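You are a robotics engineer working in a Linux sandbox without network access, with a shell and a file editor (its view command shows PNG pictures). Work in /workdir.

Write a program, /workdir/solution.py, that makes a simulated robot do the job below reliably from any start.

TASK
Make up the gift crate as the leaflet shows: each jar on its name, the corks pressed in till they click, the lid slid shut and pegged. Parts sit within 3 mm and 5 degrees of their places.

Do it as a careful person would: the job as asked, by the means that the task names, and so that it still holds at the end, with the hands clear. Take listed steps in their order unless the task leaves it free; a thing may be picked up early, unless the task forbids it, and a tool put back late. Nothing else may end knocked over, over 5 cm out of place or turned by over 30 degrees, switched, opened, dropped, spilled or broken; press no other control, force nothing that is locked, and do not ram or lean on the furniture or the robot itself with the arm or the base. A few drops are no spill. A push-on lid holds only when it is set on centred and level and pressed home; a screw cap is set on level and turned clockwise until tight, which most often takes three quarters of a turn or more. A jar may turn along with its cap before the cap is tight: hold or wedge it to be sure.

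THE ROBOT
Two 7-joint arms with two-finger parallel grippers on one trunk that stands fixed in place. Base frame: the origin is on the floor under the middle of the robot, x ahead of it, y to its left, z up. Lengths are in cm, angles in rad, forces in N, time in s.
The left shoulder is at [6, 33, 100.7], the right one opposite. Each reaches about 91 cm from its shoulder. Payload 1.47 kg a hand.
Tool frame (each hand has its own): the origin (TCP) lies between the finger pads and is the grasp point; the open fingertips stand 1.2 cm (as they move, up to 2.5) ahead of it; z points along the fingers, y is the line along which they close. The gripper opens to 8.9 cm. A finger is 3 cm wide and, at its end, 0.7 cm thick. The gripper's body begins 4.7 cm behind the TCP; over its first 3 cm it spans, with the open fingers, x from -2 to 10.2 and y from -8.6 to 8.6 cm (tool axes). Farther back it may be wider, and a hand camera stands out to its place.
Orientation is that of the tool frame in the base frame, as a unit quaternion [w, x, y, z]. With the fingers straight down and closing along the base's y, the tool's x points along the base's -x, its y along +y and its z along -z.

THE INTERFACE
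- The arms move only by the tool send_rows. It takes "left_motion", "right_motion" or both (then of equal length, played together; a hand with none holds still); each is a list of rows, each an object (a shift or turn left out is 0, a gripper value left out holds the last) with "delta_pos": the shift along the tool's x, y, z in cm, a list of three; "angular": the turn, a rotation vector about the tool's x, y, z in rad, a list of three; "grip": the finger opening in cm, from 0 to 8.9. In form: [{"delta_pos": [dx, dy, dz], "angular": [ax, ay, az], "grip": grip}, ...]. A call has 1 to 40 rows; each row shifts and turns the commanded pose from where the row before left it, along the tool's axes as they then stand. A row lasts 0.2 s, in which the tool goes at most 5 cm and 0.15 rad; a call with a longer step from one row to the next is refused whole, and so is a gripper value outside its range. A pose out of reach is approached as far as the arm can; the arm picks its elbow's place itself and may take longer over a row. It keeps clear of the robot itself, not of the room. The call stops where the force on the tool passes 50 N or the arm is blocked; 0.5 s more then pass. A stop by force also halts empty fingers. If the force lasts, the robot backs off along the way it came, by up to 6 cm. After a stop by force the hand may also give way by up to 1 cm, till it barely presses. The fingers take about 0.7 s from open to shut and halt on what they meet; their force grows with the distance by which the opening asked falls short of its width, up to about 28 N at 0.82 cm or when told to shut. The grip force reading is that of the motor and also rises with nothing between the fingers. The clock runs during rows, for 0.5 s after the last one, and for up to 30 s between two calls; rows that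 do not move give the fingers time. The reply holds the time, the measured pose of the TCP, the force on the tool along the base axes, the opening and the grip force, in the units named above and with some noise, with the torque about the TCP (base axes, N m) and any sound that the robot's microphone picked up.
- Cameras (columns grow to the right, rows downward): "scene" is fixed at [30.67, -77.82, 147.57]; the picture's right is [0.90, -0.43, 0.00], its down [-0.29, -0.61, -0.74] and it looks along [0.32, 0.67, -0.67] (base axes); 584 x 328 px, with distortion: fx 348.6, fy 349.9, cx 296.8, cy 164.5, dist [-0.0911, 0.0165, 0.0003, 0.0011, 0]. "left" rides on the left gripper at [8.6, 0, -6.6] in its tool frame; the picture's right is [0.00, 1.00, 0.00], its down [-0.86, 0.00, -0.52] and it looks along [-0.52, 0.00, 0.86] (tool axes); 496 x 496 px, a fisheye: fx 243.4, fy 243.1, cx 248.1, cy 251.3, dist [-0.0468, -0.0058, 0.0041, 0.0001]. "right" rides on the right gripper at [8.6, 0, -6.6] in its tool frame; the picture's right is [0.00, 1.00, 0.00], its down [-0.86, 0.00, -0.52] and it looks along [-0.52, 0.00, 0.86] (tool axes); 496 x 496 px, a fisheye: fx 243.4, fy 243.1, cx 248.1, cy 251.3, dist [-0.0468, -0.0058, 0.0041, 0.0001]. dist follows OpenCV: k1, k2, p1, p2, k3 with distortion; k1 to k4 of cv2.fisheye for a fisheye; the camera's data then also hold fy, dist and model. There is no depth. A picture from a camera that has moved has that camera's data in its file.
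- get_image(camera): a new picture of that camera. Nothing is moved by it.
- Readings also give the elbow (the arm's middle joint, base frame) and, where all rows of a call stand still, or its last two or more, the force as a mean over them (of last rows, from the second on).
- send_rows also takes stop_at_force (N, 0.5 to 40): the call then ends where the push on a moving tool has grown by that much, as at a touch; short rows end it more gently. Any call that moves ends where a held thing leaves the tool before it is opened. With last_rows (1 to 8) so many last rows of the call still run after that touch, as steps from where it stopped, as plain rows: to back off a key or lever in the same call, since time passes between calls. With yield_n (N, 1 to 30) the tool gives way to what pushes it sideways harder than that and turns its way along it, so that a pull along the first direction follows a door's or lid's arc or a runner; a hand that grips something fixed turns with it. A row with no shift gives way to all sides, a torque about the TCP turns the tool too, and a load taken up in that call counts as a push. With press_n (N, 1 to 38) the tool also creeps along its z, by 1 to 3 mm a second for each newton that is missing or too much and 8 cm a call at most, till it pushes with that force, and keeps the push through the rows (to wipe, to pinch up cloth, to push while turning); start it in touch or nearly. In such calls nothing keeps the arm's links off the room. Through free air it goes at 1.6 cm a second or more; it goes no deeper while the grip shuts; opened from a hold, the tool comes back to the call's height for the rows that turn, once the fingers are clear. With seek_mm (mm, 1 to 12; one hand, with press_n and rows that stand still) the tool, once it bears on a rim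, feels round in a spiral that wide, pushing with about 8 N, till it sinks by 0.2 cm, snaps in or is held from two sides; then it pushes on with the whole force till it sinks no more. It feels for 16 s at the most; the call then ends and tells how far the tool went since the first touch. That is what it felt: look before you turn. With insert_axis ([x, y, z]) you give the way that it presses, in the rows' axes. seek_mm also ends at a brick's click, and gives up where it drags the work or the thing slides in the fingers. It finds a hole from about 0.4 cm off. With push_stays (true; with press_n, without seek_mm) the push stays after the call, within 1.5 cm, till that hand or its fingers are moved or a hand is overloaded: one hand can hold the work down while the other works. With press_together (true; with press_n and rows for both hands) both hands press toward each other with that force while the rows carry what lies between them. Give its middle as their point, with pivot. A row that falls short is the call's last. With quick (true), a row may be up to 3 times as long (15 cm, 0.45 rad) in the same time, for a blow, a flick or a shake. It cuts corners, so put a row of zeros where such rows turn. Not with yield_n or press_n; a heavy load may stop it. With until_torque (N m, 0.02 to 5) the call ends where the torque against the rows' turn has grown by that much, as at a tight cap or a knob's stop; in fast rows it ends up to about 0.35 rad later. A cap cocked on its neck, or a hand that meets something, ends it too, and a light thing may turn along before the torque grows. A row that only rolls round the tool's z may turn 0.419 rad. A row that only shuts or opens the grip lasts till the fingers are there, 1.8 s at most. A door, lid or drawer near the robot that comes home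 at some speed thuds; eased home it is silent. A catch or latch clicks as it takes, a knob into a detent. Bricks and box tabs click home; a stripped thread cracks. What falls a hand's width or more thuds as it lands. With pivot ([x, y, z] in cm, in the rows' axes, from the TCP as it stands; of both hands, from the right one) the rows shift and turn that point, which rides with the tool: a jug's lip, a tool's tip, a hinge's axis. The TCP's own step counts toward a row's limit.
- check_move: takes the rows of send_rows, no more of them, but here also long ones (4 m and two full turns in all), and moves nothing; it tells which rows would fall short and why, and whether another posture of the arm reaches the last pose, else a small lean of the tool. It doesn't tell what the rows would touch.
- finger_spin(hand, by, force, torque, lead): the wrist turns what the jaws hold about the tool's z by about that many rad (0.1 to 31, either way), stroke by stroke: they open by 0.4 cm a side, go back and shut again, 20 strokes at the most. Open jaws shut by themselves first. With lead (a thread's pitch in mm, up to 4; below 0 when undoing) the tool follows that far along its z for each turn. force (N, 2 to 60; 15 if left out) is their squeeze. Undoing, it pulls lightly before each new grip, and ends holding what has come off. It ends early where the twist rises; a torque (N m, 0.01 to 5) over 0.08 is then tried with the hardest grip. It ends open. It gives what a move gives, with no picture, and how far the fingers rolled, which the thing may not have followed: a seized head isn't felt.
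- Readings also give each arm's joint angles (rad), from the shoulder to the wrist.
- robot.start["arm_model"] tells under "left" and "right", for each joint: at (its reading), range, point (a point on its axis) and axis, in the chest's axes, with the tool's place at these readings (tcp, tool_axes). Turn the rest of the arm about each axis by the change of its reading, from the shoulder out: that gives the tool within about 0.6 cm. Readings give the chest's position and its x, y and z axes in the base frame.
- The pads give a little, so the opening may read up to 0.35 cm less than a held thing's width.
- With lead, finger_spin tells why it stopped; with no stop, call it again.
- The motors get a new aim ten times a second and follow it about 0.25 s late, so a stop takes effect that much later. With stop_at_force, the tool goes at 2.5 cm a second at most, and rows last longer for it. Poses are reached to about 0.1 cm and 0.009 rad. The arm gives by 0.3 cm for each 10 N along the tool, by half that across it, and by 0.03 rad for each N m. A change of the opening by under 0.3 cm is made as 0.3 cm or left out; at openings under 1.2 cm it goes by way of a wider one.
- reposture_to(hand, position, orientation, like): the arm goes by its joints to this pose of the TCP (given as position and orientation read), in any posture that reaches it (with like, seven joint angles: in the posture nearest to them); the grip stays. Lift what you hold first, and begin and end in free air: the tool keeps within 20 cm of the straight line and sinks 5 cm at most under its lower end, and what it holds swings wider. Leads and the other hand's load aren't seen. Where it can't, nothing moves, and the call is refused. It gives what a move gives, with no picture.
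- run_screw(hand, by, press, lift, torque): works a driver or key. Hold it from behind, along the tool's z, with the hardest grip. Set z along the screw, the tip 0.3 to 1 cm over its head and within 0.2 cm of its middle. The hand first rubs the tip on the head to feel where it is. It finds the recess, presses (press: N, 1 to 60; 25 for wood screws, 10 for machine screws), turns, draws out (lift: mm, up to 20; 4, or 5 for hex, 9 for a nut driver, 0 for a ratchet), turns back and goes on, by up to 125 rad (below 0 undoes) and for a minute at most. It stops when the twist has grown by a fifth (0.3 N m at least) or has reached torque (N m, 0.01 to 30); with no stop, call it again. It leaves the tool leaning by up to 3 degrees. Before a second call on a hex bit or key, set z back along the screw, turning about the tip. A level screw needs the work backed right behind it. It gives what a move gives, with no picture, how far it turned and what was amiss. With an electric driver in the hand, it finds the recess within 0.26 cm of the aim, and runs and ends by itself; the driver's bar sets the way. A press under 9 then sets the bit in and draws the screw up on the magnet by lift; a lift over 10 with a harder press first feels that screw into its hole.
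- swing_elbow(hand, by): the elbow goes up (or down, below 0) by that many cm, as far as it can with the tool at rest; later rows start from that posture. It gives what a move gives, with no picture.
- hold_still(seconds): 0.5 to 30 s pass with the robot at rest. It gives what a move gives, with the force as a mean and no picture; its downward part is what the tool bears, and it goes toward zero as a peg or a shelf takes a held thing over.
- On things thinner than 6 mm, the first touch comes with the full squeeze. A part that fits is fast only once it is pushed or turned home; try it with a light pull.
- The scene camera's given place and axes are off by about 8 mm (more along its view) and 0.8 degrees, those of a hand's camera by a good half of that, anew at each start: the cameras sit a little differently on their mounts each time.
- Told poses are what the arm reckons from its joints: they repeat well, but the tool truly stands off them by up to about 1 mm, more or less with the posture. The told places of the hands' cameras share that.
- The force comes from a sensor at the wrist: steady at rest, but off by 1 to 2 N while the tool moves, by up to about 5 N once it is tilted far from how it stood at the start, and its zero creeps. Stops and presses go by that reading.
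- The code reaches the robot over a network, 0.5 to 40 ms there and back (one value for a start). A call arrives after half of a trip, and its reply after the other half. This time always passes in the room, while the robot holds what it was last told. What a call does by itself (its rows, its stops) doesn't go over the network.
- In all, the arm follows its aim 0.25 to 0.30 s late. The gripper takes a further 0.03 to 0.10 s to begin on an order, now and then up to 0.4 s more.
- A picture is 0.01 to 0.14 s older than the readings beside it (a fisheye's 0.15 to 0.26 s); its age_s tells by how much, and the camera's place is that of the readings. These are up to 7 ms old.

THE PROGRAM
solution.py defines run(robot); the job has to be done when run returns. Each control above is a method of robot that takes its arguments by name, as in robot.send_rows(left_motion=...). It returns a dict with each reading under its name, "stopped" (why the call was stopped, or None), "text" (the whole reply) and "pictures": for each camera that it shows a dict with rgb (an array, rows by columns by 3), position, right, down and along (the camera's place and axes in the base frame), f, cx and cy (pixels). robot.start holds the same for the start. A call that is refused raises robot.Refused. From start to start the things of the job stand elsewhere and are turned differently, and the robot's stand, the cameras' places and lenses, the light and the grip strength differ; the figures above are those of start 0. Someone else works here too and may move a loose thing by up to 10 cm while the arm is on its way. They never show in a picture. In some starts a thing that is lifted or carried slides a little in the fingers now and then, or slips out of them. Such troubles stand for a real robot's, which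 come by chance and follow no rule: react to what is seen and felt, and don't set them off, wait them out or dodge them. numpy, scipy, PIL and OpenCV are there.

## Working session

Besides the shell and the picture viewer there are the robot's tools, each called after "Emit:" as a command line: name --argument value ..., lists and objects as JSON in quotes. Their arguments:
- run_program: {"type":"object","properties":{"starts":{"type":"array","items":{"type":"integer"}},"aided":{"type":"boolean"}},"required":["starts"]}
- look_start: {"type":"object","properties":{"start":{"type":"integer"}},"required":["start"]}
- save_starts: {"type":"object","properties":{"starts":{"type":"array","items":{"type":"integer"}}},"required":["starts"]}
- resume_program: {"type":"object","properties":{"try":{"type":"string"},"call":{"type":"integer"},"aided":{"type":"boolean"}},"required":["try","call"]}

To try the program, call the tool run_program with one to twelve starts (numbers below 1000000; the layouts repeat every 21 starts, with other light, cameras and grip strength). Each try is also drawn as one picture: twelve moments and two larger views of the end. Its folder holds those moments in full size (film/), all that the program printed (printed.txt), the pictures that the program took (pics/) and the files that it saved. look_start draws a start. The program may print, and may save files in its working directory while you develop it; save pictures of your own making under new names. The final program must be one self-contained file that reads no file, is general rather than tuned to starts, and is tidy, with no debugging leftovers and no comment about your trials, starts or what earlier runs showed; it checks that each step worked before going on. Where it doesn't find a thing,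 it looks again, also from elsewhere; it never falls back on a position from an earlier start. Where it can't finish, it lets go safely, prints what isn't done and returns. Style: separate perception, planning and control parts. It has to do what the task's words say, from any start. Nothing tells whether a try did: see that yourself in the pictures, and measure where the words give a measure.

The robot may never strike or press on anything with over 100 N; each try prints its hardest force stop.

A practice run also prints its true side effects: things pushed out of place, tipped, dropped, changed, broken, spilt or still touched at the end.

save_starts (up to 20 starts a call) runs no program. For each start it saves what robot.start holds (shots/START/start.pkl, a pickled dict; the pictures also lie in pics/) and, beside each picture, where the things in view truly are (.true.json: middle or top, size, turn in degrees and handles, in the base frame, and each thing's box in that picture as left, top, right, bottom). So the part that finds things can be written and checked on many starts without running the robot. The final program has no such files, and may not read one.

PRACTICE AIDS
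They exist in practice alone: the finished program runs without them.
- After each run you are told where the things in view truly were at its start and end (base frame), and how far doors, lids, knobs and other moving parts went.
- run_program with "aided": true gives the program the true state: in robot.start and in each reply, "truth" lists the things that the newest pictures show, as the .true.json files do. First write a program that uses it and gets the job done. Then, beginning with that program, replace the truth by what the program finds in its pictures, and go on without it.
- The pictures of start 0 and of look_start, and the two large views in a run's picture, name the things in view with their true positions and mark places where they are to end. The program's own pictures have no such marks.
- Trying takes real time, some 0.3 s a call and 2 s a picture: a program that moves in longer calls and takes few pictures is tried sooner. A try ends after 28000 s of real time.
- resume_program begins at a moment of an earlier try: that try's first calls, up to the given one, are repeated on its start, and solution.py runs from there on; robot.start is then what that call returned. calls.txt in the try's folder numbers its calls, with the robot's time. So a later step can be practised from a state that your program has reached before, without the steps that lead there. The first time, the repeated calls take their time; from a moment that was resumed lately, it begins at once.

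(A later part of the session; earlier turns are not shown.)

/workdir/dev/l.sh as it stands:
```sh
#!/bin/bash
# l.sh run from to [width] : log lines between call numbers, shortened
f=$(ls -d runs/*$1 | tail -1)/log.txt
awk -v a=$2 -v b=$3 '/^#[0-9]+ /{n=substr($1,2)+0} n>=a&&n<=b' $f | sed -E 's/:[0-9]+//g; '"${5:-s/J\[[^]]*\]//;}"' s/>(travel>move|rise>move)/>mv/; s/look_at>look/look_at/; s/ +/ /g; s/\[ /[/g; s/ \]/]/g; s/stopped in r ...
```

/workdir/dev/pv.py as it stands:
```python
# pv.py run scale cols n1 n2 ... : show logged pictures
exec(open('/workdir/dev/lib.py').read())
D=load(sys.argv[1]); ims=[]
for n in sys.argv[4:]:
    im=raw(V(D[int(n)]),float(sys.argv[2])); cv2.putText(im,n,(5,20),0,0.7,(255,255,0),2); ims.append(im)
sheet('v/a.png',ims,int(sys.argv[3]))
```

```bash
cd /workdir; dev/l.sh 023_start52 855 912 190 | grep -v "park\|look_at\|head_for>move"
```

```text
 fit pepper2 [73.57 -7.82 74.6] y-92.0 t0.0 moved [0 0 0] n0 sh0.00 dbt2.00 pepper jar err [0.07 -0.02]
 fit honey2 [73.31 -14.09 74.6] y-92.0 t0.0 moved [0 0 0] n0 sh0.00 dbt2.00 honey jar err [0.01 0.01]
 fit saffron2 [66.92 -14.04 74.6] y-92.0 t0.0 moved [0 0 0] n0 sh0.00 dbt2.00 saffron jar err [0.02 -0.04]
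 fit cork2 [66.92 -14.04 78.05] y-92.0 t0.0 moved [0 0 0] n0 sh0.00 dbt2.00 
 fit pepper1 [69.95 -21.9 74.06] y58.3 t75.9 moved [0.01 -0.09 0.02] n436 sh0.79 dbt0.05 
 fit pepper1 [69.83 -21.85 74.32] y-32.8 t90.0 moved [-0.06 0.02 -0.29] n415 sh0.74 dbt0.07 
 find_anywhere score 0.58 [71.72 -23.06 74.8] tilt 90 9.5s
FOUND peg pic 200 [71.72 -23.06 74.8] crate [18.5 1.86 0.8] tilt 90 true 81 err [0.02 -0.16 0.2]
 plan_taking None of 198 0.0s
 plan_pinches 21 right c1.4 w0.5/1.9 [2.24 0.6 0.9] z[-0.95 -0.25 -0.17] y[-0.26 0.97 0] 0.2s
 plan_handover right c2.5 w0.5/1.2 [1.92 1.11 -0] z[-0.87 -0.5 0] y[-0.5 0.87 0] -> left c2.5 w1.6/3.0 [1.02 -1.78 4.98] z[-0.35 0.61 -0.71] y[0.87 0.5 0] at [59.45 -1.13 85.41] 0.3s
#860 PIC 204 r fetch>retrieve>take>look 
 fit pepper1 [69.82 -21.84 74.8] y-31.4 t90.0 moved [0 0.01 0] n97 sh0.68 dbt0.02 
#861 1944s r retrieve>take>move p[68.62 -23.76 78.74] a[-31 0 30] F[0 -0.3 0.3] w1.15 g0.0 
#862 1946s r retrieve>take>creep p[69.19 -22.8 76.78] a[-31 0 30] F[0.2 -0.4 0.5] w1.15 g0.1 
#863 1948s r close_on>close_on>grip p[69.19 -22.8 76.78] a[-31 0 30] F[0.1 -0.1 0.4] w0.0 g22.7 
#864 1949s r close_on>close_on>grip p[69.19 -22.8 76.79] a[-31 0 30] F[0.2 -0.2 0.5] w1.2 g0.1 
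#865 1951s r retrieve>take>move p[68.25 -24.36 80.03] a[-31 0 30] F[0.1 -0.2 0.3] w1.2 g0.2 
PRINT Trouble with peg 1: the fingers did not close on the peg.
STEP 44 peg 1 after call 865
 fit wood16 [70.46 -4.51 74] y-92.0 t0.0 moved [-0.03 0.01 0] n286 sh1.00 dbt0.02 gift crate err [0.05 -0.01]
 fit honey2 [73.29 -14.09 74.6] y-92.0 t0.0 moved [0 0 0] n0 sh0.00 dbt2.00 honey jar err [-0.01 0.01]
 fit saffron2 [66.89 -14.04 74.6] y-92.0 t0.0 moved [0 0 0] n0 sh0.00 dbt2.00 saffron jar err [-0.01 -0.04]
 fit cork2 [66.89 -14.04 78.05] y-92.0 t0.0 moved [0 0 0] n0 sh0.00 dbt2.00 
 fit pepper1 [70.31 -21.07 74.39] y-97.7 t84.6 moved [-0.11 0 0.35] n513 sh0.86 dbt0.03 
 fit pepper1 [70.3 -21.08 74.57] y-14.4 t90.0 moved [0 -0.01 -0.04] n477 sh0.80 dbt0.03 
 find_anywhere score 0.73 [72.48 -21.64 74.8] tilt 90 9.5s
FOUND peg pic 206 [72.48 -21.64 74.8] crate [17.05 2.61 0.8] tilt 90 true 81 err [0.08 -0.04 0.2]
 plan_taking None of 180 0.0s
 plan_pinches 3 right c2.1 w0.5/1.2 [1.92 1.11 1.3] z[-0.87 -0.5 -0] y[-0.5 0.87 -0] 0.1s
 plan_handover None 0.0s
 plan_layout [58.03 -6.97 74.9] 0.0s
#878 PIC 210 r fetch>retrieve>take>look 
 fit pepper1 [70.23 -21.43 74.8] y-9.4 t90.0 moved [-0.07 -0.35 0] n88 sh0.62 dbt0.03 
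#879 1989s r retrieve>take>move p[70.82 -24.3 80.04] a[-14 0 30] F[0.5 -0.3 0.5] w1.25 g0.1 
PRINT Trouble with peg 1: the peg or a neighbour has moved.
STEP 44 peg 1 after call 879
 fit wood16 [70.46 -4.48 74] y-91.9 t0.0 moved [0 0.02 0] n286 sh1.00 dbt0.02 gift crate err [0.05 0.02]
 fit honey2 [73.29 -14.06 74.6] y-91.9 t0.0 moved [0 0 0] n0 sh0.00 dbt2.00 honey jar err [-0.01 0.04]
 fit saffron2 [66.9 -14.01 74.6] y-91.9 t0.0 moved [0 0 0] n0 sh0.00 dbt2.00 saffron jar err [0 -0.01]
 fit cork2 [66.9 -14.01 78.05] y-91.9 t0.0 moved [0 0 0] n0 sh0.00 dbt2.00 
 fit pepper1 [70.3 -21.1 74.39] y72.0 t86.4 moved [-0.08 0.05 0.33] n487 sh0.85 dbt0.04 
 fit pepper1 [70.28 -21.11 74.49] y165.8 t90.0 moved [-0.01 -0.01 -0.04] n458 sh0.80 dbt0.04 
 find_anywhere score 0.70 [72.47 -21.66 74.8] tilt 90 9.7s
FOUND peg pic 212 [72.47 -21.66 74.8] crate [17.1 2.58 0.8] tilt 90 true 81 err [0.07 -0.06 0.2]
 plan_taking None of 180 0.0s
 plan_pinches 3 right c2.3 w0.5/1.2 [1.92 1.11 0.5] z[-0.87 -0.5 -0] y[-0.5 0.87 -0] 0.2s
 plan_handover None 0.0s
 plan_layout [58.02 -6.97 74.9] 0.0s
#892 PIC 216 r fetch>retrieve>take>look 
 fit pepper1 [70.25 -21.37 74.8] y169.8 t90.0 moved [-0.04 -0.26 0] n95 sh0.66 dbt0.02 
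#893 2029s r retrieve>take>move p[70.28 -23.65 78.76] a[-10 0 30] F[0.6 -0.2 0.1] w1.15 g0.1 
#894 2031s r retrieve>take>creep p[70.51 -22.54 76.84] a[-10 0 30] F[0.4 -0.4 0.3] w1.15 g0.0 
#895 2032s r close_on>close_on>grip p[70.51 -22.53 76.84] a[-10 0 30] F[0.5 -0.3 0.4] w0.0 g22.3 
#896 2034s r close_on>close_on>grip p[70.51 -22.53 76.84] a[-10 0 30] F[0.5 -0.1 0.3] w1.2 g0.1 
#897 2036s r retrieve>take>move p[70.14 -24.3 79.99] a[-10 0 30] F[0.4 -0.1 0.2] w1.2 g0.1 
PRINT Trouble with peg 1: the fingers did not close on the peg.
STEP 44 peg 1 after call 897
 fit wood16 [70.49 -4.51 74] y-92.0 t0.0 moved [0.03 -0.03 0] n286 sh1.00 dbt0.02 gift crate err [0.08 -0.01]
 fit honey2 [73.32 -14.09 74.6] y-92.0 t0.0 moved [0 0 0] n0 sh0.00 dbt2.00 honey jar err [0.02 0.01]
 fit saffron2 [66.93 -14.04 74.6] y-92.0 t0.0 moved [0 0 0] n0 sh0.00 dbt2.00 saffron jar err [0.03 -0.04]
 fit cork2 [66.93 -14.04 78.05] y-92.0 t0.0 moved [0 0 0] n0 sh0.00 dbt2.00 
 fit pepper1 [70.51 -20.37 74.19] y91.7 t81.7 moved [-0.07 -0.05 0.08] n377 sh0.84 dbt0.05 
 fit pepper1 [70.53 -20.42 74.46] y4.3 t90.0 moved [0.04 -0.05 -0.05] n343 sh0.76 dbt0.05 
 find_anywhere score 0.49 [72.74 -20.27 74.66] tilt 82 9.9s
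FOUND peg pic 218 [72.74 -20.27 74.66] crate [15.67 2.78 0.66] tilt 82 true 81 err [0.14 -0.07 0.06]
 plan_taking None of 180 0.0s
 plan_pinches 0 0.2s
 plan_handover None 0.0s
 plan_pinches 0 0.2s
 plan_pinches 0 0.2s
 plan_pinches 0 0.2s
 plan_pinches 0 0.2s
 plan_pinches 0 0.2s
 plan_pinches 0 0.2s
 plan_pinches 0 0.2s
 plan_pinches 0 0.2s
 plan_pinches 0 0.2s
 plan_pinches 0 0.2s
 plan_pinches 0 0.2s
 plan_pinches 0 0.2s
 plan_pinches 3 right c2.5 w1.6/2.3 [-1.2 2.08 3.37] z[0.49 -0.86 -0.16] y[-0.87 -0.5 0] 0.2s
 plan_pinches 8 right c2.2 w1.6/2.3 [-1.14 1.97 4.16] z[0.49 -0.86 -0.16] y[-0.87 -0.5 0] 0.2s
 plan_pinches 2 right c2.6 w1.6/2.3 [-1.24 2.14 2.88] z[0.49 -0.86 -0.16] y[-0.87 -0.5 0] 0.2s
 plan_shove [0 -2.08 0] 2.6s
 plan_press None 0.1s
PRINT Trouble with peg 1: no way to get at the peg.
STEP 44 peg 1 after call 908
 fit pepper1 [70.56 -20.44 74.34] y93.0 t81.7 moved [0.05 -0.07 0] n118 sh0.79 dbt0.03 
 plan_taking None of 180 0.0s
 plan_pinches 0 0.2s
 plan_handover None 0.0s
 plan_pinches 0 0.2s
 plan_pinches 0 0.2s
 plan_pinches 0 0.2s
 plan_pinches 0 0.2s
 plan_pinches 0 0.2s
 plan_pinches 0 0.2s
 plan_pinches 0 0.2s
 plan_pinches 0 0.2s
 plan_pinches 0 0.2s
 plan_pinches 0 0.2s
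 plan_pinches 0 0.2s
 plan_pinches 0 0.2s
 plan_pinches 3 right c2.5 w1.6/2.3 [-1.2 2.08 3.37] z[0.49 -0.86 -0.16] y[-0.87 -0.5 0] 0.2s
 plan_pinches 8 right c2.2 w1.6/2.3 [-1.14 1.97 4.16] z[0.49 -0.86 -0.16] y[-0.87 -0.5 0] 0.2s
 plan_pinches 1 right c5.1 w1.6/2.3 [-1.25 2.17 4.64] z[0.49 -0.85 0.19] y[-0.87 -0.5 0] 0.2s
 plan_shove [0 -2.08 0] 2.5s
 plan_press None 0.1s
PRINT Trouble with peg 1: no way to get at the peg.
STEP 44 peg 1 after call 911
GAVEUP peg 1 set_peg
STEP 45 peg 2 after call 912
```

```bash
cd /workdir; cat src/33_fallen.py; grep -n "^def \|^class " src/30_perception.py; sed -n '/^def fit_standing/,/^def calibrate/p' src/30_perception.py
```

```text
class Evidence:
    """What in a view speaks for a fallen part: edges, and its colours, where nothing known explains them."""

    def __init__(self, view, sketch, known):
        self.view, self.sketch = view, sketch
        eye, rays = view.eye.p, view.rays()[::2, ::2]
        depth = (TABLE_TOP - eye[2]) / np.minimum(rays[..., 2], -1e-3)
        likeness = {colour: view.likeness(colour)[::2, ::2] for colour in COLOURS}
        explained = 1.0 * ((eye + rays * depth[..., None])[..., 0] < TABLE_EDGE + 1)
        for solid, colours in known:
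            near = rays @ unit(solid.frame.p - eye) > np.cos(solid.size_from(eye))
            entry = np.full_like(depth, np.inf)
            entry[near] = solid.entry(eye, rays[near])
            explained = np.where(entry < depth, np.max([likeness[colour] for colour in colours], 0), explained)
            depth = np.minimum(depth, entry)
        self.depth = (depth * view.sees(eye + 15.0 * rays, margin=0.3)).astype(np.float32)
        explained = np.maximum(explained, likeness["table"])
        self.tints = np.dstack([likeness[colour] - 0.7 * explained for colour in sketch.palette]).astype(np.float32)
        down, right = np.gradient(view.smooth / (view.smooth.mean(-1, keepdims=True) + 60), axis=(0, 1))
        doubled = ((right + 1j * down) ** 2).sum(-1)
        doubled /= np.abs(doubled) + 0.03 ** 2
        expected = self.edges_of([solid for solid, _ in known])
        doubled -= expected * np.maximum((doubled * expected.conj()).real, 0)
        self.edges = np.dstack([doubled.real, doubled.imag]).astype(np.float32)

    def edges_of(self, solids):
        """A picture of the solids' edges, each pixel a complex number with twice the angle of its edge's normal."""
        view, picture = self.view, np.zeros(self.view.rgb.shape[:2], complex)
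        lines = [line(a, b, 0.06) for solid in solids for a, b in solid.edges(view.eye.p)]
        starts, ends = (np.vstack([points[part] for points in lines]) for part in (slice(-1), slice(1, None)))
        pixels = view.project(starts)
        seen = np.linalg.norm(starts - view.eye.p, axis=1) < view.lookup(self.depth, pixels / 2) + 0.8
        steps = (view.project(ends) - pixels)[seen] @ (1j, -1)
        columns, rows = np.clip(np.round(pixels[seen]).astype(int), 0, len(picture) - 1).T
        np.add.at(picture, (rows, columns), steps ** 2 / (np.abs(steps) + 1e-9))
        picture = 9.0 * ndimage.gaussian_filter(picture, 2.0)
        return picture / np.maximum(np.abs(picture), 1.0)

    def scores(self, middles, axes, blur, round):
        """How well the sketch matches at each of these poses, and how much of it shows, with the view blurred."""
        view, sketch = self.view, self.sketch
        towards = view.eye.p - middles
        facing = (unit(towards)[:, None] @ axes)[:, 0]
        if round:
            axes = axes @ turn(np.arctan2(facing[:, 1], facing[:, 0])[:, None] * UP)
            facing = (unit(towards)[:, None] @ axes)[:, 0]

        def place(points):
            offsets = turned(points - sketch.middle, axes) - towards[:, None]
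            pixels = view.project((view.eye.p + offsets).astype(np.float32))
            return pixels, np.linalg.norm(offsets, axis=-1) < view.lookup(self.depth, pixels / 2) + 0.7

        pixels, seen = place(sketch.dabs)
        tints = view.lookup(cv2.GaussianBlur(self.tints, (0, 0), blur / 2), pixels / 2).reshape(*seen.shape, -1)
        weights = sketch.areas * np.maximum(facing @ sketch.normals.T, 0)
        tint = (tints[:, np.arange(seen.shape[1]), sketch.colours] * weights * seen).sum(1) / (weights.sum(1) + 0.05 * sketch.areas.sum())

        pixels, seen = place(sketch.strokes)
        ways = unit(place(sketch.strokes + 0.1 * sketch.ways)[0] - pixels)
        edges = view.lookup(cv2.GaussianBlur(self.edges, (0, 0), blur), pixels) * np.hypot(1, blur / 2.5)
        agree = edges[..., 0] * (ways[..., 1] ** 2 - ways[..., 0] ** 2) - 2 * edges[..., 1] * ways[..., 0] * ways[..., 1]
        weights = sketch.lengths * np.clip(0.5 + 3 * np.maximum(*(facing @ side.T for side in sketch.sides)), 0, 1)
        edge = ((np.minimum(agree, 0.8) - 0.15) * weights * seen).sum(1) / (weights.sum(1) + 1e-6)
        return 0.4 * tint + edge


def drawn_in(hulls, by):
    """Hulls around their middles, made narrower in plan; a pose that is about right then clears the walls beside it."""
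    share = 1 - np.minimum(0.6, by / (np.linalg.norm(hulls[..., :2], axis=-1, keepdims=True) + 1e-6))
    return np.concatenate([hulls[..., :2] * share, hulls[..., 2:]], -1)


def unrest(hulls, middles, hard, soft, slack):
    """How far each pose is from a state of rest: sunk into a hard relief, or not borne on all sides by a soft one."""
    aloft = np.maximum(soft.room((hulls + middles[:, None])[:, :, None]) - slack, 0)
    borne = (hulls @ ring(1.0, 0.0, 8).T - 3.0 * aloft[..., None]).max(1).min(-1)
    sunk = -hard.room(drawn_in(hulls, slack) + middles[:, None])
    borne = np.minimum(borne, 2.0 * (middles[:, 0] - TABLE_EDGE))
    return 1.5 * np.maximum(sunk - slack, 0) + 0.5 * np.clip(-borne - slack - 0.15, 0, 4)


def scatter(random, hull, round, relief, centre, reach, count=15000):
    """Middles and axes of a part let down at random onto a relief; most are then rocked till they lie low."""
    def axes_of(angles):
        return Rotation.from_euler("ZYX", angles).as_matrix().astype(np.float32)

    def heights(angles):
        return -relief.room(drawn_in(turned(hull, axes_of(angles)), 0.9) + spots[:, None])

    spots = np.c_[centre[:2] + random.uniform(-reach, reach, (count, 2)), np.zeros(count)].astype(np.float32)
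    rocked = random.random(count) < (0.4 if round else 0.7)
    roll = np.where(rocked, random.uniform(0, 4, count), random.integers(4, size=count)) * np.pi / 2
    angles = np.c_[random.uniform(0, 2 * np.pi, count), np.zeros(count), roll]
    lowest = heights(angles)
    for step in np.geomspace(0.5, 0.1, 14):
        varied = angles + random.normal(0, step, (count, 3)) * rocked[:, None] * (0.0, 0.5 * (not round), 1.0)
        height = heights(varied)
        angles, lowest = np.where((height < lowest)[:, None], varied, angles), np.minimum(height, lowest)
    return spots + lowest[:, None] * UP, axes_of(angles)


def seek_fallen(views, shape, known, hard, soft, centre, reach):
    """The likeliest poses of a part that may lie any way up on anything, as (score, frame).

    Each of many poses drawn at random is varied, less and less, while the poorer ones drop out.
    """
    random, sketch = np.random.default_rng(0), shape.sketch
    evidence = [Evidence(view, sketch, known) for view in views]
    hull, size = (sketch.hull - sketch.middle).astype(np.float32), np.abs(sketch.hull - sketch.middle).max()
    lever = np.full(3, size) if shape.round else np.array([1.8, size, size])
    middles, axes = map(np.vstack, zip(*(scatter(random, hull, shape.round, relief, centre, reach) for relief in (hard, soft))))
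    brood = 1
    for step, keep in zip(np.geomspace(0.8, 0.05, 15), np.geomspace(1000, 12, 15).astype(int)):
        scores = np.mean([e.scores(middles, axes, max(1.0, 7 * step), shape.round) for e in evidence], 0)
        scores -= 0.15 * unrest(turned(hull, axes), middles, hard, soft, 0.15 + step)
        kept = scores.reshape(-1, brood).argmax(1) + np.arange(0, len(scores), brood)
        kept = kept[np.argsort(-scores[kept])[:keep]]
        found = [(scores[k], Frame(middles[k] - axes[k] @ sketch.middle, axes[k])) for k in kept[:12]]
        brood = 16 if keep > 100 else 40
        kept = np.repeat(kept, brood)
        varied = random.normal(0, step, (len(kept), 6)) * (random.random((len(kept), 6)) < 0.6)
        varied[::brood] = 0.0
        flips = np.pi * (np.arange(len(kept)) % 8 == 1)[:, None] * (1, 0, 0)
        middles, axes = middles[kept] + varied[:, :3], axes[kept] @ turn(varied[:, 3:] / lever) @ turn(flips)
    return found


def fit_fallen(views, shape, frame, blockers, relief):
    """Fits a fallen part freely, and then as standing or lying level if that does about as well."""
    def fit(frame, turns):
        freedoms = [(0, 0.3), (1, 0.3), (2, 0.3)] + [(axis, 0.1) for axis in turns]
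        return Fit(views, shape, frame, freedoms, blockers, (3, 2), Frame(frame(middle)), shape.silhouette)

    middle = shape.sketch.middle
    best = fit(frame, (3, 4, 5))
    axes = best.frame.R
    if shape.round:
        axes = axes @ turn_z(heading(axes[2]))
    k = np.abs(axes[2]).argmax()
    lean = np.cross(axes[:, k] * np.sign(axes[2, k]), UP)
    if np.linalg.norm(lean) < 0.25:
        level = turn(unit(lean) * np.arcsin(np.linalg.norm(lean))) @ axes
        other = fit(Frame(best.frame(middle) - level @ middle, level), (5,))
        if other.count > 0.92 * best.count:
            best = other
    else:
        best.frame = Frame(best.frame.p, axes)
    hull = best.frame(shape.hull)
    hull = hull[hull[:, 0] >= min(TABLE_EDGE + 1.5, hull[:, 0].max())]
    room = relief.room(hull)
    best.frame = best.frame.raised(max(TABLE_TOP - hull[:, 2].min(), -room * (abs(room) < 0.35)))
    return best


def slots_up(views, shape, frame, blockers):
    """A divider's frame, turned over if its slots show better from the other edge."""
    def contrast(frame):
        total = 0.0
        for view in views:
            points = frame(shape.slots[:, None] + np.multiply.outer((-0.5, -0.1, 0.0, 0.1, 0.5), (1, 0, 0)))
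            seen = view.sees(points[:, 2], blockers)
            before, *slot, after = np.moveaxis(view.sample(view.rgb, points), 1, 0)
            sides = np.array([np.linalg.norm(slot - side, axis=-1) for side in (before, after)]).min(0).max(0)
            total += np.sum(seen * np.minimum(sides / (before + after + 20).mean(-1), 0.25)) * abs(unit(frame.local(view.eye.p))[1])
        return total * (1.0 + 0.5 * frame.R[2, 2])

    return max(frame, frame @ Frame((0, 0, DIVIDER_HEIGHT), FINGERS_DOWN), key=contrast)


def find_anywhere(views, shape, known, stands, centre):
    """How sure the views are that a part lies near a point, and its frame; known solids come with their colours."""
    solids = [solid for solid, _ in known]
    hard = Relief([solid.grown(-0.1) for solid in solids if solid not in stands], 0.0)
    soft = Relief([Solid(solid.frame, solid.half + (0.35, 0.35, 0.0), solid.round) for solid in solids], 0.0)
    relief, fits, seen = Relief(solids, -0.1), [], []
    for score, frame in seek_fallen(views, shape, known, hard, soft, centre, 12.0):
        middle = frame(shape.sketch.middle)
        if all(np.linalg.norm(middle - other) > 0.6 for other in seen) and len(seen) < 3:
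            fit = fit_fallen(views, shape, frame, solids, relief)
            fits, seen = fits + [(score * min(1.0, fit.share / 0.8) ** 2, fit.frame)], seen + [middle]
    score, frame = max(fits, key=lambda fit: fit[0])
    return score, slots_up(views, shape, frame, solids) if len(shape.slots) else frame
8:def tone_of(rgb):
14:class View:
94:def search(view, shape, base, centre, reach, yaws=(0.0,), count=1, blockers=()):
138:def plan_samples(plan):
148:class Matches:
180:def find_edges(view, pixels, normals, colours, reach):
208:def snap(view, contours, frame, about, spans, blockers=()):
234:class Fit:
268:def sliding(shape):
273:def fit_standing(view, shape, frame, reach, blockers=()):
285:def fit_held(view, shape, frame, tool, blockers):
292:def fit_floating(view, frame):
299:def calibrate(views, frames, table=None):
324:def find_leaflet(view):
342:def jar_colour(view, frame, shape):
354:def is_gone(view, shape, frame, blockers):
def fit_standing(view, shape, frame, reach, blockers=()):
    """Fits a thing that rests on something level, within about `reach` of the frame."""
    if frame.tilt > 0.01 and shape is not LID:
        return Fit([view], shape, frame, [(0, 0.3), (1, 0.3), (5, 0.03)], blockers, (4, 2),
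                   Frame(frame(shape.sketch.middle)), shape.silhouette)
    if shape.round:
        frame = snap(view, shape.contours, frame, Frame(frame.p), [(0, reach, 0.07), (1, reach, 0.07)], blockers)
    elif shape is LID:
        frame = snap(view, shape.contours, frame, frame, [(0, 1.5, 0.07)], blockers)
    return Fit([view], shape, frame, sliding(shape), blockers, (2, 2) if shape.round else (9, 5, 3, 2))


def fit_held(view, shape, frame, tool, blockers):
    """Fits a thing between the fingers, where it can only slide along the pads and swivel on them."""
    spans = [(0, 0.96, 0.12), (2, 1.32, 0.12), (4, 0.21, min(0.03, 0.15 / shape.radius))]
    frame = snap(view, shape.silhouette, frame, tool, spans, blockers)
    return Fit([view], shape, frame, [(0, 0.5), (2, 0.5), (4, 0.1)], blockers, (3, 2), tool, shape.silhouette)


def fit_floating(view, frame):
    """Fits the crate with the freedoms that take up a camera's unknown mount error."""
    fits = [Fit([view], CRATE, frame.raised(dz), sliding(CRATE) + [(2, 1.5), (3, 0.03), (4, 0.03)], (), (20, 12, 6, 3, 2))
            for dz in (0.0, -0.8, 0.8)]
    return max(fits, key=lambda fit: fit.count)


def calibrate(views, frames, table=None):
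```

```bash
cd /workdir; dev/l.sh 023_start51 216 262 170 | grep -v "park\|look_at\|head_for>move\|n0 sh0.00" | head -40; echo; dev/l.sh 023_start54 296 335 170 | grep -v "park\|look_at\|head_for>move\|n0 sh0.00" | head -40
```

```text
 fit honey2 [78.85 16.27 74] y0.0 t0.0 moved [0.16 -0.09 0] n18 sh0.36 dbt0.05 honey jar err [-0.65 -1.13]
 fit saffron2 [70.45 14.25 74] y0.0 t0.0 moved [-0.03 0.03 0] n83 sh0.98 dbt0.02 saffron jar err [0.05 -0.05]
 fit pesto2 [62.49 15.48 77.61] y-56.4 t89.6 moved [0.03 0.02 -0.01] n144 sh0.34 dbt0.11 
 fit pesto2 [62.31 15.75 76.45] y33.2 t90.0 moved [-0.17 0.27 -1.18] n161 sh0.39 dbt0.10 
 find_anywhere score 0.08 [60.1 14.3 76.45] tilt 90 8.9s
 fit juniper2 [65.84 22.83 74] y0.0 t0.0 moved [0.04 0.02 0] n82 sh0.96 dbt0.02 juniper jar err [-0.06 -0.07]
 fit saffron2 [70.42 14.23 74] y0.0 t0.0 moved [-0.02 0 0] n84 sh0.99 dbt0.02 saffron jar err [0.02 -0.07]
 fit cork2 [60.06 15.1 74] y0.0 t0.0 moved [0.03 0.05 0] n28 sh0.56 dbt0.05 
 fit cork2 [53.16 15.45 74] y0.0 t0.0 moved [-0.05 0.02 0] n50 sh1.00 dbt0.02 
 fit pesto2 [61.94 15.65 77.28] y119.4 t102.6 moved [0.12 -0.07 -0.72] n144 sh0.30 dbt0.10 
 fit pesto2 [62.25 15.86 75.88] y33.6 t90.0 moved [0.25 0.18 -0.82] n399 sh0.78 dbt0.03 
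 find_anywhere score 0.27 [60.04 14.39 76.1] tilt 90 8.9s
FOUND pesto jar pic 62 [60.04 14.39 76.1] crate [-19.41 -9.25 2.1] tilt 90 true 90 err [-0.06 -0.01 0]
 fit pesto2 [62.3 15.84 76.1] y32.8 t90.0 moved [0.05 -0.01 0] n99 sh0.83 dbt0.02 
 plan_taking None of 306 0.0s
 plan_pinches 1681 left c0.6 w4.1/5.5 [1.18 0 0] z[-1 0 -0] y[0 -1 0] 0.6s
 plan_handover right c0.6 w4.1/5.5 [1.3 0 0.22] z[-0.98 0 -0.17] y[0 -1 0] -> left c0.2 w4.2/5.6 [-0.04 -0.2 6.26] z[0.02 0.09 -1] y[0.98 -0.17 0] at [60.77 -1.68 85.63] 
#233 PIC 67 r fetch>retrieve>take>look 
 fit pesto2 [62.33 15.92 76.1] y33.7 t90.0 moved [0.03 0.07 0] n89 sh0.75 dbt0.02 
#234 520s r retrieve>take>move p[62.15 15.81 82.97] a[34 10 -0] F[0 0 -0.1] w5.47 g0.0 
PRINT Trouble with the pesto jar: the pesto jar or a neighbour has moved.
STEP 10 the pesto jar after call 234
 fit pesto2 [62.28 15.87 76.1] y33.6 t90.0 moved [-0.05 -0.05 0] n99 sh0.83 dbt0.02 
 fit wood16 [70.16 -4.6 74] y-87.3 t0.0 moved [-0.02 -0.03 0] n504 sh0.99 dbt0.01 gift crate err [-0.02 0]
 fit pepper2 [75.21 23.73 74] y0.0 t0.0 moved [0.03 -0.02 0] n50 sh1.00 dbt0.03 pepper jar err [0.11 0.03]
 fit saffron2 [70.44 14.27 74] y0.0 t0.0 moved [-0.02 -0.01 0] n83 sh0.98 dbt0.02 saffron jar err [0.04 -0.03]
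 fit honey2 [79.62 17.32 74.02] y-69.4 t1.3 moved [0.14 0.06 -0.05] n497 sh0.97 dbt0.03 
 fit honey2 [79.51 17.33 74.04] y7.6 t0.0 moved [-0.05 0.01 0.02] n485 sh0.94 dbt0.03 honey jar err [0.01 -0.07]
 find_anywhere score 0.85 [79.51 17.33 76.65] tilt 0 9.1s
FOUND honey jar pic 70 [79.51 17.33 76.65] crate [-21.47 10.36 2.65] tilt 0 true 0 err [0.01 -0.07 0.05]
 plan_taking None of 306 0.0s
 plan_pinches 1638 left c0.6 w4.1/5.5 [1.18 0 0] z[-1 0 -0] y[0 -1 0] 0.7s
 plan_handover right c0.6 w4.1/5.5 [1.3 0 0.22] z[-0.98 0 -0.17] y[0 -1 0] -> left c0.1 w4.2/5.6 [-0.04 -0.2 6.26] z[0.02 0.09 -1] y[0.98 -0.17 0] at [60.77 -1.68 85.63] 
#252 PIC 74 r fetch>retrieve>take>look 
 fit pesto2 [62.33 15.96 76.1] y34.0 t90.0 moved [0.05 0.09 0] n90 sh0.76 dbt0.02 
#253 573s r retrieve>take>move p[62.18 15.81 81.39] a[34 10 -0] F[-0.1 0 0.1] w5.47 g0.0 
#254 577s r retrieve>take>creep p[62.09 15.78 77.45] a[34 10 -0] F[-0.1 -0.1 -0.1] w5.47 g0.1 
#255 579s r close_on>close_on>grip p[62.1 15.78 77.47] a[34 10 -0] F[0.2 0.1 0.1] w4.11 g27.4 
#256 581s r take>mv p[62.14 15.79 79.42] a[34 10 -0] F[0.2 0.1 -1.1] w4.11 g27.6 
#259 590s r fetch>retrieve>travel>reposture p[58.02 -42.01 96.03] a[0 6 0] F[0.1 0.2 -1.2] w4.11 g27.9 

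 fit pesto2 [73.32 5.12 74.6] y-85.1 t0.0 moved [0 -0.03 0] n44 sh0.88 dbt0.02 pesto jar err [-0.08 -0.08]
 fit juniper2 [67.83 23.18 74] y0.0 t0.0 moved [0.03 0.02 0] n75 sh0.88 dbt0.03 juniper jar err [-0.07 -0.02]
 fit saffron2 [71.72 14.04 74] y0.0 t0.0 moved [0.01 0.04 0] n85 sh1.00 dbt0.02 saffron jar err [0.02 0.04]
 fit pepper2 [72.42 24.85 76.09] y11.3 t91.4 moved [0.07 -0.17 0.06] n359 sh0.95 dbt0.04 
 fit pepper2 [72.42 24.86 75.95] y101.5 t90.0 moved [0 0.02 -0.07] n348 sh0.93 dbt0.03 
 find_anywhere score 0.64 [71.89 27.46 76.1] tilt 90 8.9s
 fit chilli2 [75.37 31.53 74] y0.0 t0.0 moved [0.06 0.14 0] n32 sh0.38 dbt0.04 chilli jar err [-0.23 -1.07]
 fit juniper2 [67.86 23.19 74] y0.0 t0.0 moved [-0.02 0.03 0] n69 sh0.81 dbt0.02 juniper jar err [-0.04 -0.01]
 fit cork2 [63.13 29.63 74] y0.0 t0.0 moved [-0.03 -0.02 0] n50 sh1.00 dbt0.02 
 fit pepper2 [72.39 24.84 76] y-168.9 t91.2 moved [0.01 -0.06 -0.07] n406 sh0.92 dbt0.05 
 fit pepper2 [72.39 24.85 75.93] y-78.7 t90.0 moved [0 0.01 -0.01] n410 sh0.93 dbt0.02 
 find_anywhere score 0.72 [71.87 27.45 76.1] tilt 90 8.6s
FOUND pepper jar pic 81 [71.87 27.45 76.1] crate [-31.92 3.59 2.1] tilt 90 true 90 err [-0.03 0.05 0]
 fit pepper2 [72.4 24.79 76.1] y-79.2 t90.0 moved [0.01 -0.06 0] n99 sh0.95 dbt0.02 
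 plan_taking None of 324 0.0s
 plan_pinches 66 left c2.1 w5.3/6.0 [1.61 0 2.65] z[-1 0 0] y[0 0 -1] 0.4s
 plan_handover left c3.7 w4.1/5.5 [2.11 -2.11 3.45] z[-0.71 0.71 0] y[0.71 0.71 -0] -> right c0.4 w4.2/5.6 [0.32 0.26 6.24] z[-0.13 -0.11 -0.98] y[-0.64 0.77 0] at [60.68
#310 PIC 86 l fetch>retrieve>take>look 
 fit pepper2 [72.26 24.82 76.1] y-78.7 t90.0 moved [-0.13 0.03 0] n93 sh0.71 dbt0.03 
#311 690s l retrieve>take>move p[66.75 27.28 81.1] a[101 0 -45] F[0.1 -0.1 0.3] w5.47 g0.0 
PRINT Trouble with the pepper jar: the pepper jar or a neighbour has moved.
STEP 14 the pepper jar after call 311
 fit pepper2 [72.39 24.77 76.1] y-78.7 t90.0 moved [0.13 -0.05 0] n113 sh0.95 dbt0.02 
 fit wood16 [71.02 -4.66 74] y-85.1 t0.0 moved [0.01 0 0] n455 sh0.96 dbt0.01 gift crate err [0.05 -0.06]
 fit pepper2 [72.39 24.86 76.1] y-78.6 t90.0 moved [0 0.09 0] n119 sh0.88 dbt0.02 
 fit juniper2 [67.86 23.18 74] y0.0 t0.0 moved [0.02 0.01 0] n80 sh0.94 dbt0.02 juniper jar err [-0.04 -0.02]
 fit salt2 [71.8 41.38 74] y0.0 t0.0 moved [0.03 0 0] n78 sh0.92 dbt0.02 salt jar err [0 -0.02]
 fit chilli2 [75.67 32.67 74.01] y-98.8 t1.6 moved [0.1 0.09 0.07] n576 sh0.91 dbt0.03 
 fit chilli2 [75.6 32.6 74.01] y44.1 t0.0 moved [-0.03 -0.03 0] n562 sh0.89 dbt0.04 chilli jar err [0 -0]
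 find_anywhere score 0.81 [75.6 32.6 76.1] tilt 0 10.6s
FOUND chilli jar pic 89 [75.6 32.6 76.1] crate [-36.73 7.73 2.1] tilt 0 true 0 err [0 0 0]
 plan_taking None of 324 0.0s
 plan_pinches 357 left c1.3 w5.3/6.7 [1.61 0 2.65] z[-1 0 0] y[0 0 -1] 0.4s
 plan_handover left c2.6 w4.1/4.8 [1.89 0 3.13] z[-0.98 0 0.17] y[0 1 0] -> right c0.9 w4.2/5.6 [0.24 1.37 5.86] z[-0.12 -0.7 -0.71] y[-0.98 0.17 0] at [59.19 1.65 85.69]
#328 PIC 93 l fetch>retrieve>take>look 
 fit pepper2 [72.35 24.79 76.1] y-78.9 t90.0 moved [-0.04 -0.07 0] n125 sh0.90 dbt0.01 
#329 743s l retrieve>take>move p[71.72 27.82 81.67] a[101 10 0] F[-0.1 -0.3 0] w4.75 g0.0 
#330 747s l retrieve>take>creep p[71.76 27.84 78.1] a[101 10 0] F[0 -0.3 0.2] w4.75 g0.0 
#331 748s l close_on>close_on>grip p[71.75 27.85 78.11] a[101 10 0] F[-0.1 -0.4 0.2] w4.15 g27.7 
#332 750s l take>mv p[71.71 27.81 80.09] a[101 10 0] F[-0.1 -0.1 -0.8] w4.15 g27.3 
```

```bash
cd /workdir; dev/l.sh 023_start51 1331 1338 230 ';'| grep -v "park\|look_at\|n0 sh0.00" | tail -12; echo; dev/l.sh 023_start54 921 966 190 | grep -v "park\|look_at\|head_for>move\|n0 sh0.00\|^ fit" ; echo;  dev/l.sh 023_start55 796 816 190 | grep -v "park\|look_at\|n0 sh0.00\|^ fit" | tail -18
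```

```text
 find_anywhere score 0.32 [66.85 -20.12 76.38] tilt 155 8.8s
FOUND peg pic 438 [66.85 -20.12 76.38] crate [15.65 -4.08 2.38] tilt 155 true 153 err [-0.05 -0.02 0.08]
 plan_taking None of 252 0.0s
 plan_pinches 106 right c1.5 w0.5/1.9 [-0.62 -1.08 -0.06] z[0.14 0.25 0.96] y[-0.87 0.5 -0] 0.2s
 plan_handover right c1.7 w0.5/1.9 [-0.62 -1.08 -0.06] z[0.14 0.25 0.96] y[0.87 -0.5 0] -> left c1.2 w1.6/3.0 [0.45 0.78 5.56] z[-0.25 -0.43 -0.87] y[-0.87 0.5 0] at [60.39 -2.06 93.58] 0.9s
#1333 3566s r travel>head_for>move p[69.04 -23.77 86.8] a[-32 -9 -15] F[-0.5 1.1 -1] w1.87 g0.1 J[0.1 1.3 0.6 0.4 -0.7 1.9 0.8] 
#1334 3568s r travel>head_for>move p[57.96 -42.09 96.08] a[0 6 0] F[-0.5 0.9 -0.4] w1.87 g0.1 J[-1.3 0.3 1.2 1.9 -0.3 1 0.1] 
#1335 3571s r fetch>retrieve>take>travel>reposture p[58.04 -42 96.11] a[0 6 0] F[-0.4 0.8 -0.3] w1.87 g0.1 J[0 0.1 -0.2 1.9 0.1 1 -0.2] 
#1336 3574s r travel>head_for>move p[67.77 -24.2 86.94] a[-82 -24 -20] F[-0.8 0.2 -0.5] w1.87 g0.1 J[0 1.2 0 0.4 0.4 1.9 1.5] 
PRINT Trouble with peg 2: the right arm falls short.
STEP 45 peg 2 after call 1336
#1338 3581s r head_for>move p[60.41 -21.31 92.39] a[6 10 -0] F[-0.7 0.4 -0.2] w8.87 g0.0 J[0.3 0.2 0 2 0 0.8 0.1] 

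 find_anywhere score 0.44 [58.57 -46.53 76.65] tilt 0 9.7s
FOUND peg pic 216 [58.57 -46.53 76.65] crate [40.97 -16.09 2.65] tilt 0 true 0 err [-0.03 -0.03 0.05]
 plan_move right c0.5 w1.6/3.0 [-0.22 0.03 5.99] z[0.09 -0.01 -1] y[-0.13 -0.99 0] to [76.19 -17.48 79.13] halfway False 0.0s
#926 PIC 220 r fetch>take>look 
#927 2156s r fetch>take>move p[58.33 -46.47 82.68] a[-8 5 -0] F[0.5 0.3 -0.7] w2.95 g0.0 
#928 2159s r fetch>take>creep p[58.31 -46.49 80.49] a[-8 5 -0] F[0.4 0.2 -0.7] w2.95 g0.0 
#929 2161s r close_on>close_on>grip p[58.32 -46.49 80.49] a[-8 5 0] F[0.3 0.3 -0.9] w1.55 g27.9 
#930 2163s r take>mv p[58.3 -46.44 82.48] a[-8 5 0] F[0.4 0.3 -0.9] w1.55 g28.0 
PRINT Trouble with peg 1: the peg slipped out of the fingers.
STEP 44 peg 1 after call 931
 find_anywhere score 0.81 [73.4 -22.93 74.71] tilt 85 9.7s
FOUND peg pic 222 [73.4 -22.93 74.71] crate [18.81 0.7 0.71] tilt 85 true 81 err [0 -0.03 0.11]
 plan_taking None of 162 0.0s
 plan_pinches 89 right c1.3 w1.6/3.0 [-1.37 -1.36 4.61] z[0.64 0.64 -0.42] y[-0.71 0.71 -0] 0.2s
 plan_handover None 0.0s
 plan_layout [64.1 -21.78 74.62] 0.0s
#944 PIC 226 r fetch>retrieve>take>look 
#945 2203s r retrieve>take>move p[72.01 -24.68 79.09] a[55 20 -2] F[1.1 0.5 -0.5] w2.95 g0.1 
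#946 2206s r retrieve>take>creep p[72.12 -24.72 76.86] a[55 20 -2] F[0.8 0.4 0] w2.95 g0.2 
#947 2207s r close_on>close_on>grip p[72.05 -24.66 76.91] a[55 20 -2] F[0.7 0.7 0.1] w1.6 g27.5 
#948 2209s r take>mv p[72.07 -24.72 78.83] a[55 20 -2] F[1 0.4 -0.5] w1.6 g27.8 
#950 2216s r retrieve>set_down>move p[59.98 -20.19 80.02] a[-20 20 -2] F[0.3 0.4 -0.9] w1.6 g28.1 
#951 2219s r retrieve>set_down>creep p[59.94 -20.17 77.41] a[-20 20 -2] F[0.3 0.4 -0.8] w1.6 g27.9 
#952 2221s r retrieve>set_down>creep p[59.93 -20.17 76.92] a[-20 20 -2] F[0.4 0.4 -0.5] w1.6 g27.7 TOUCH
#953 2222s r set_down>leave>grip p[59.92 -20.16 76.92] a[-20 20 -2] F[0.2 0.6 -0.8] w2.95 g0.0 
#954 2224s r leave>mv p[59.96 -20.19 79.85] a[-20 20 -2] F[0.3 0.3 -0.9] w2.95 g0.1 
 plan_taking None of 162 0.0s
 plan_pinches 174 left c1.1 w1.6/3.0 [-1.31 -1.3 4.6] z[0.64 0.64 -0.42] y[-0.71 0.71 -0] 0.2s
 plan_handover left c1.6 w0.5/1.9 [-2.22 -1.28 1.5] z[0.71 0.41 -0.57] y[-0.5 0.87 -0] -> right c1.0 w1.6/3.0 [0.45 0.16 5.69] z[-0.32 -0.12 -0.94] y[-0.34 0.94 0] at [60.74 0.68 84.66] 1.9s
#960 PIC 228 l fetch>retrieve>take>look 
#961 2240s l retrieve>take>move p[62.53 -22.22 79.4] a[-24 30 14] F[0.4 0 -0.8] w1.88 g0.1 
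#962 2243s l retrieve>take>creep p[62.64 -21.83 77.35] a[-24 30 14] F[0.2 0 -0.7] w1.88 g0.0 
#963 2244s l close_on>close_on>grip p[62.67 -21.86 77.54] a[-24 30 13] F[0.5 -0.4 1.8] w0.0 g23.0 
#964 2246s l close_on>close_on>grip p[62.71 -21.77 77.32] a[-24 30 13] F[0.3 0 -0.9] w1.88 g0.0 
#965 2248s l retrieve>take>move p[62.4 -22.54 80.92] a[-24 29 13] F[0.1 0 -0.9] w1.88 g0.1 
PRINT Trouble with peg 1: the fingers did not close on the peg.
STEP 44 peg 1 after call 965

#801 1750s r head_for>move p[59.88 -27.56 86.97] a[3 10 -0] F[1.3 -0.8 0.2] w8.87 g0.0 
#803 1754s r head_for>move p[65.47 -16.71 85.83] a[-81 32 0] F[1 -0.3 0.2] w8.87 g0.1 
#805 1758s r head_for>move p[56.55 -28.31 81.81] a[5 32 0] F[1.4 -0.6 0.7] w8.87 g0.1 
#807 1762s r head_for>move p[67.43 -37.97 81.78] a[91 32 0] F[0.9 -0.5 0.1] w8.87 g0.0 
 find_anywhere score 0.78 [67.18 -27.31 74.8] tilt 90 9.5s
FOUND peg pic 193 [67.18 -27.31 74.8] crate [21.26 -2.37 0.8] tilt 90 true 81 err [-0.02 -0.01 0.2]
 plan_taking None of 252 0.0s
 plan_pinches 241 right c0.4 w0.5/1.9 [1.66 0 1.3] z[-1 0 0] y[0 -1 -0] 0.2s
 plan_handover right c1.0 w0.5/1.9 [2.01 0 -0] z[-1 0 0] y[0 1 0] -> left c1.4 w1.6/3.0 [0.26 -1.46 5.25] z[-0.12 0.7 -0.71] y[0.98 0.17 0] at [59.44 -1.2 85.65] 1.7s
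#809 1777s r travel>head_for>move p[66.63 -29.49 80.72] a[78 0 -0] F[1.1 -0.9 0.3] w1.84 g0.1 
#810 PIC 197 r fetch>retrieve>take>look 
#811 1778s r retrieve>take>move p[66.78 -29.53 79.26] a[80 0 -0] F[1 -0.8 0.4] w1.84 g0.0 
#812 1781s r retrieve>take>creep p[66.76 -29.51 76.93] a[80 0 0] F[1.3 -0.8 0.6] w1.84 g0.1 
#813 1782s r close_on>close_on>grip p[66.76 -29.51 76.94] a[80 0 0] F[1.4 -0.8 0.6] w0.56 g27.0 
#814 1784s r take>mv p[66.79 -29.56 79.01] a[80 0 0] F[1.2 -0.8 -0.1] w0.56 g26.8 
#815 1788s r travel>head_for>move p[60.31 -6.11 87.29] a[51 26 25] F[1.3 -0.6 0.7] w0.0 g22.6 stopped in row 18 (right hand): the held thing left the tool; the commanded pose is now the meas
PRINT Trouble with peg 2: the peg slipped out of the fingers.
STEP 45 peg 2 after call 815
```

```bash
cd /workdir; dev/l.sh 023_start50 356 425 200 | grep -v "park\|look_at\|n0 sh0.00\|plan_pinches 0\|fit [pow]" | grep -v "head_for>move" | head -60; rm -f v/a.png; python3 dev/pv.py 023_start50 1 4 94 98 99 102
```

```text
 fit honey2 [67.52 -13.99 76.44] y-91.0 t80.3 moved [0.08 0.11 -0.4] n200 sh0.49 dbt0.07 
 fit honey2 [67.7 -14.02 76.59] y177.1 t90.0 moved [0.22 -0.03 -0.29] n239 sh0.65 dbt0.04 
 find_anywhere score 0.25 [70.35 -14.15 76.59] tilt 90 9.1s
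FOUND honey jar pic 94 [70.35 -14.15 76.59] crate [9.67 -2.76 2.59] tilt 90 true 90 err [0.65 -0.05 -0.11]
 fit honey2 [67.82 -14.08 76.59] y177.7 t90.0 moved [0.11 -0.06 0] n66 sh0.70 dbt0.02 
 plan_taking None of 342 0.0s
 plan_handover None 0.0s
 plan_pinches 14 right c3.2 w5.3/6.0 [2.48 -0.44 2.65] z[-0.98 0.17 -0] y[0 0 1] 0.4s
 plan_shove [1.3 0 0] 5.6s
 plan_press right c0.1 ln0 y15 (array([1.3, 0 , 0]),) 0.0s
#364 827s r shove>bear_on>creep p[70.48 -14.24 81.81] a[15 0 0] F[0 0.9 -0.3] w0.0 g21.7 
#365 830s r shove>bear_on>creep p[70.52 -14.24 81.07] a[15 0 0] F[0.2 0.6 0.2] w0.0 g21.7 TOUCH
#366 836s r retrieve>shove>press p[71.79 -14.13 81.07] a[15 0 0] F[-1.7 -0.2 4.3] w0.0 g22.0 
#367 838s r shove>mv p[71.75 -14.25 83.85] a[15 0 0] F[0 1.1 -1] w0.0 g21.6 
 fit honey2 [69.11 -14 76.59] y178.5 t90.0 moved [-0.01 0.08 0] n71 sh0.66 dbt0.03 
 plan_taking None of 342 0.0s
 plan_pinches 28 right c3.1 w5.3/6.0 [2.51 0 2.65] z[-1 0 -0] y[0 0 1] 0.4s
 plan_handover right c3.2 w5.3/6.0 [2.51 0 2.65] z[-1 0 -0] y[0 0 -1] -> left c0.0 w4.2/5.6 [0 0 6.27] z[0 0 -1] y[0 -1 0] at [60.9 -1.87 85.25] 3.2s
#372 PIC 100 r fetch>retrieve>take>look 
 fit honey2 [69 -13.92 76.59] y178.1 t90.0 moved [-0.1 0.08 0] n30 sh0.46 dbt0.03 
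#373 851s r retrieve>take>move p[71.74 -14.12 81.87] a[-91 0 -0] F[-0.2 0.2 -0.4] w6.0 g0.1 
#374 853s r retrieve>take>creep p[71.77 -14.09 80.71] a[-91 0 -0] F[-0.6 0 0.5] w6.0 g0.1 TOUCH
#375 855s r retrieve>take>move p[71.77 -14.1 83.42] a[-91 0 0] F[-0.5 0.2 -0.9] w6.0 g0.0 
PRINT Trouble with the honey jar: the fingers met something on their way to the honey jar.
STEP 16 the honey jar after call 375
 fit honey2 [67.87 -13.85 76.39] y-96.3 t79.5 moved [-0.04 0.06 -0.15] n217 sh0.57 dbt0.07 
 fit honey2 [68 -13.88 76.44] y-1.8 t90.0 moved [0.17 -0.03 -0.43] n233 sh0.61 dbt0.05 
 find_anywhere score 0.22 [70.65 -13.97 76.44] tilt 90 8.8s
FOUND honey jar pic 102 [70.65 -13.97 76.44] crate [9.5 -2.43 2.44] tilt 90 true 90 err [0.65 -0.07 -0.26]
 fit honey2 [68.15 -14.01 76.44] y-1.6 t90.0 moved [0.15 -0.13 0] n80 sh0.92 dbt0.02 
 plan_taking None of 342 0.0s
 plan_handover None 0.0s
 plan_pinches 22 right c3.8 w5.3/6.0 [3.26 0.58 2.65] z[-0.98 -0.17 -0] y[0 0 1] 0.4s
 plan_pinches 16 right c4.1 w5.3/6.0 [3.4 0.21 2.65] z[-0.98 0.17 -0] y[0 0 1] 0.4s
 plan_shove [1.3 0 0] 3.2s
 plan_press right c0.1 ln0 y15 (array([1.3, 0 , 0]),) 0.0s
#390 898s r shove>bear_on>creep p[70.83 -14.06 81.67] a[15 0 0] F[-0.6 -0.1 -0.2] w0.0 g22.6 
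#391 901s r shove>bear_on>creep p[70.79 -14.04 81.06] a[15 0 -0] F[-0.6 0.4 -0.1] w0.0 g22.2 TOUCH
#392 907s r retrieve>shove>press p[72.03 -14.08 81.05] a[15 0 0] F[-2 0.7 4.2] w0.0 g22.0 
#393 909s r shove>mv p[72.08 -14.08 83.78] a[15 0 -0] F[-0.1 0.5 -1] w0.0 g22.9 
 fit honey2 [69.45 -14.05 76.44] y-1.2 t90.0 moved [0 -0.04 0] n60 sh0.55 dbt0.03 
 plan_taking None of 342 0.0s
 plan_pinches 26 right c3.3 w5.3/6.7 [3.4 -0.21 2.65] z[-0.98 -0.17 -0] y[0 0 1] 0.4s
 plan_handover right c3.0 w5.3/6.7 [3.31 0 2.65] z[-1 0 -0] y[0 0 -1] -> left c0.0 w4.2/5.6 [0 0 6.27] z[0 0 -1] y[0 -1 0] at [60.9 -1.87 85.25] 3.3s
#398 PIC 108 r fetch>retrieve>take>look 
 fit honey2 [69.31 -13.76 76.44] y-1.2 t90.0 moved [-0.14 0.25 0] n30 sh0.46 dbt0.04 
#399 922s r retrieve>take>move p[72.11 -14.09 83.4] a[-92 0 -0] F[-0.1 0.1 -0.6] w6.69 g0.0 
PRINT Trouble with the honey jar: the honey jar or a neighbour has moved.
STEP 16 the honey jar after call 399
 fit honey2 [67.93 -13.92 76.35] y86.3 t76.7 moved [-0.05 0 -0.18] n216 sh0.56 dbt0.05 
 fit honey2 [68 -13.87 76.31] y178.0 t90.0 moved [0.14 0.04 -0.64] n216 sh0.60 dbt0.04 
 find_anywhere score 0.22 [70.64 -13.96 76.31] tilt 90 9.0s
FOUND honey jar pic 110 [70.64 -13.96 76.31] crate [9.56 -2.48 2.31] tilt 90 true 90 err [0.64 0.04 -0.39]
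 fit honey2 [68.1 -14.06 76.31] y179.5 t90.0 moved [0.1 -0.19 0] n70 sh0.86 dbt0.03 
 plan_taking None of 342 0.0s
 plan_handover None 0.0s
 plan_pinches 18 right c4.0 w5.3/6.0 [3.31 0.8 2.65] z[-1 0 0] y[0 0 1] 0.4s
 plan_pinches 8 right c4.1 w5.3/6.0 [3.4 0.21 2.65] z[-0.98 0.17 0] y[0 0 1] 0.4s
 plan_shove [1.3 0 0] 3.3s
 plan_press right c0.1 ln0 y15 (array([1.3, 0 , 0]),) 0.0s
```

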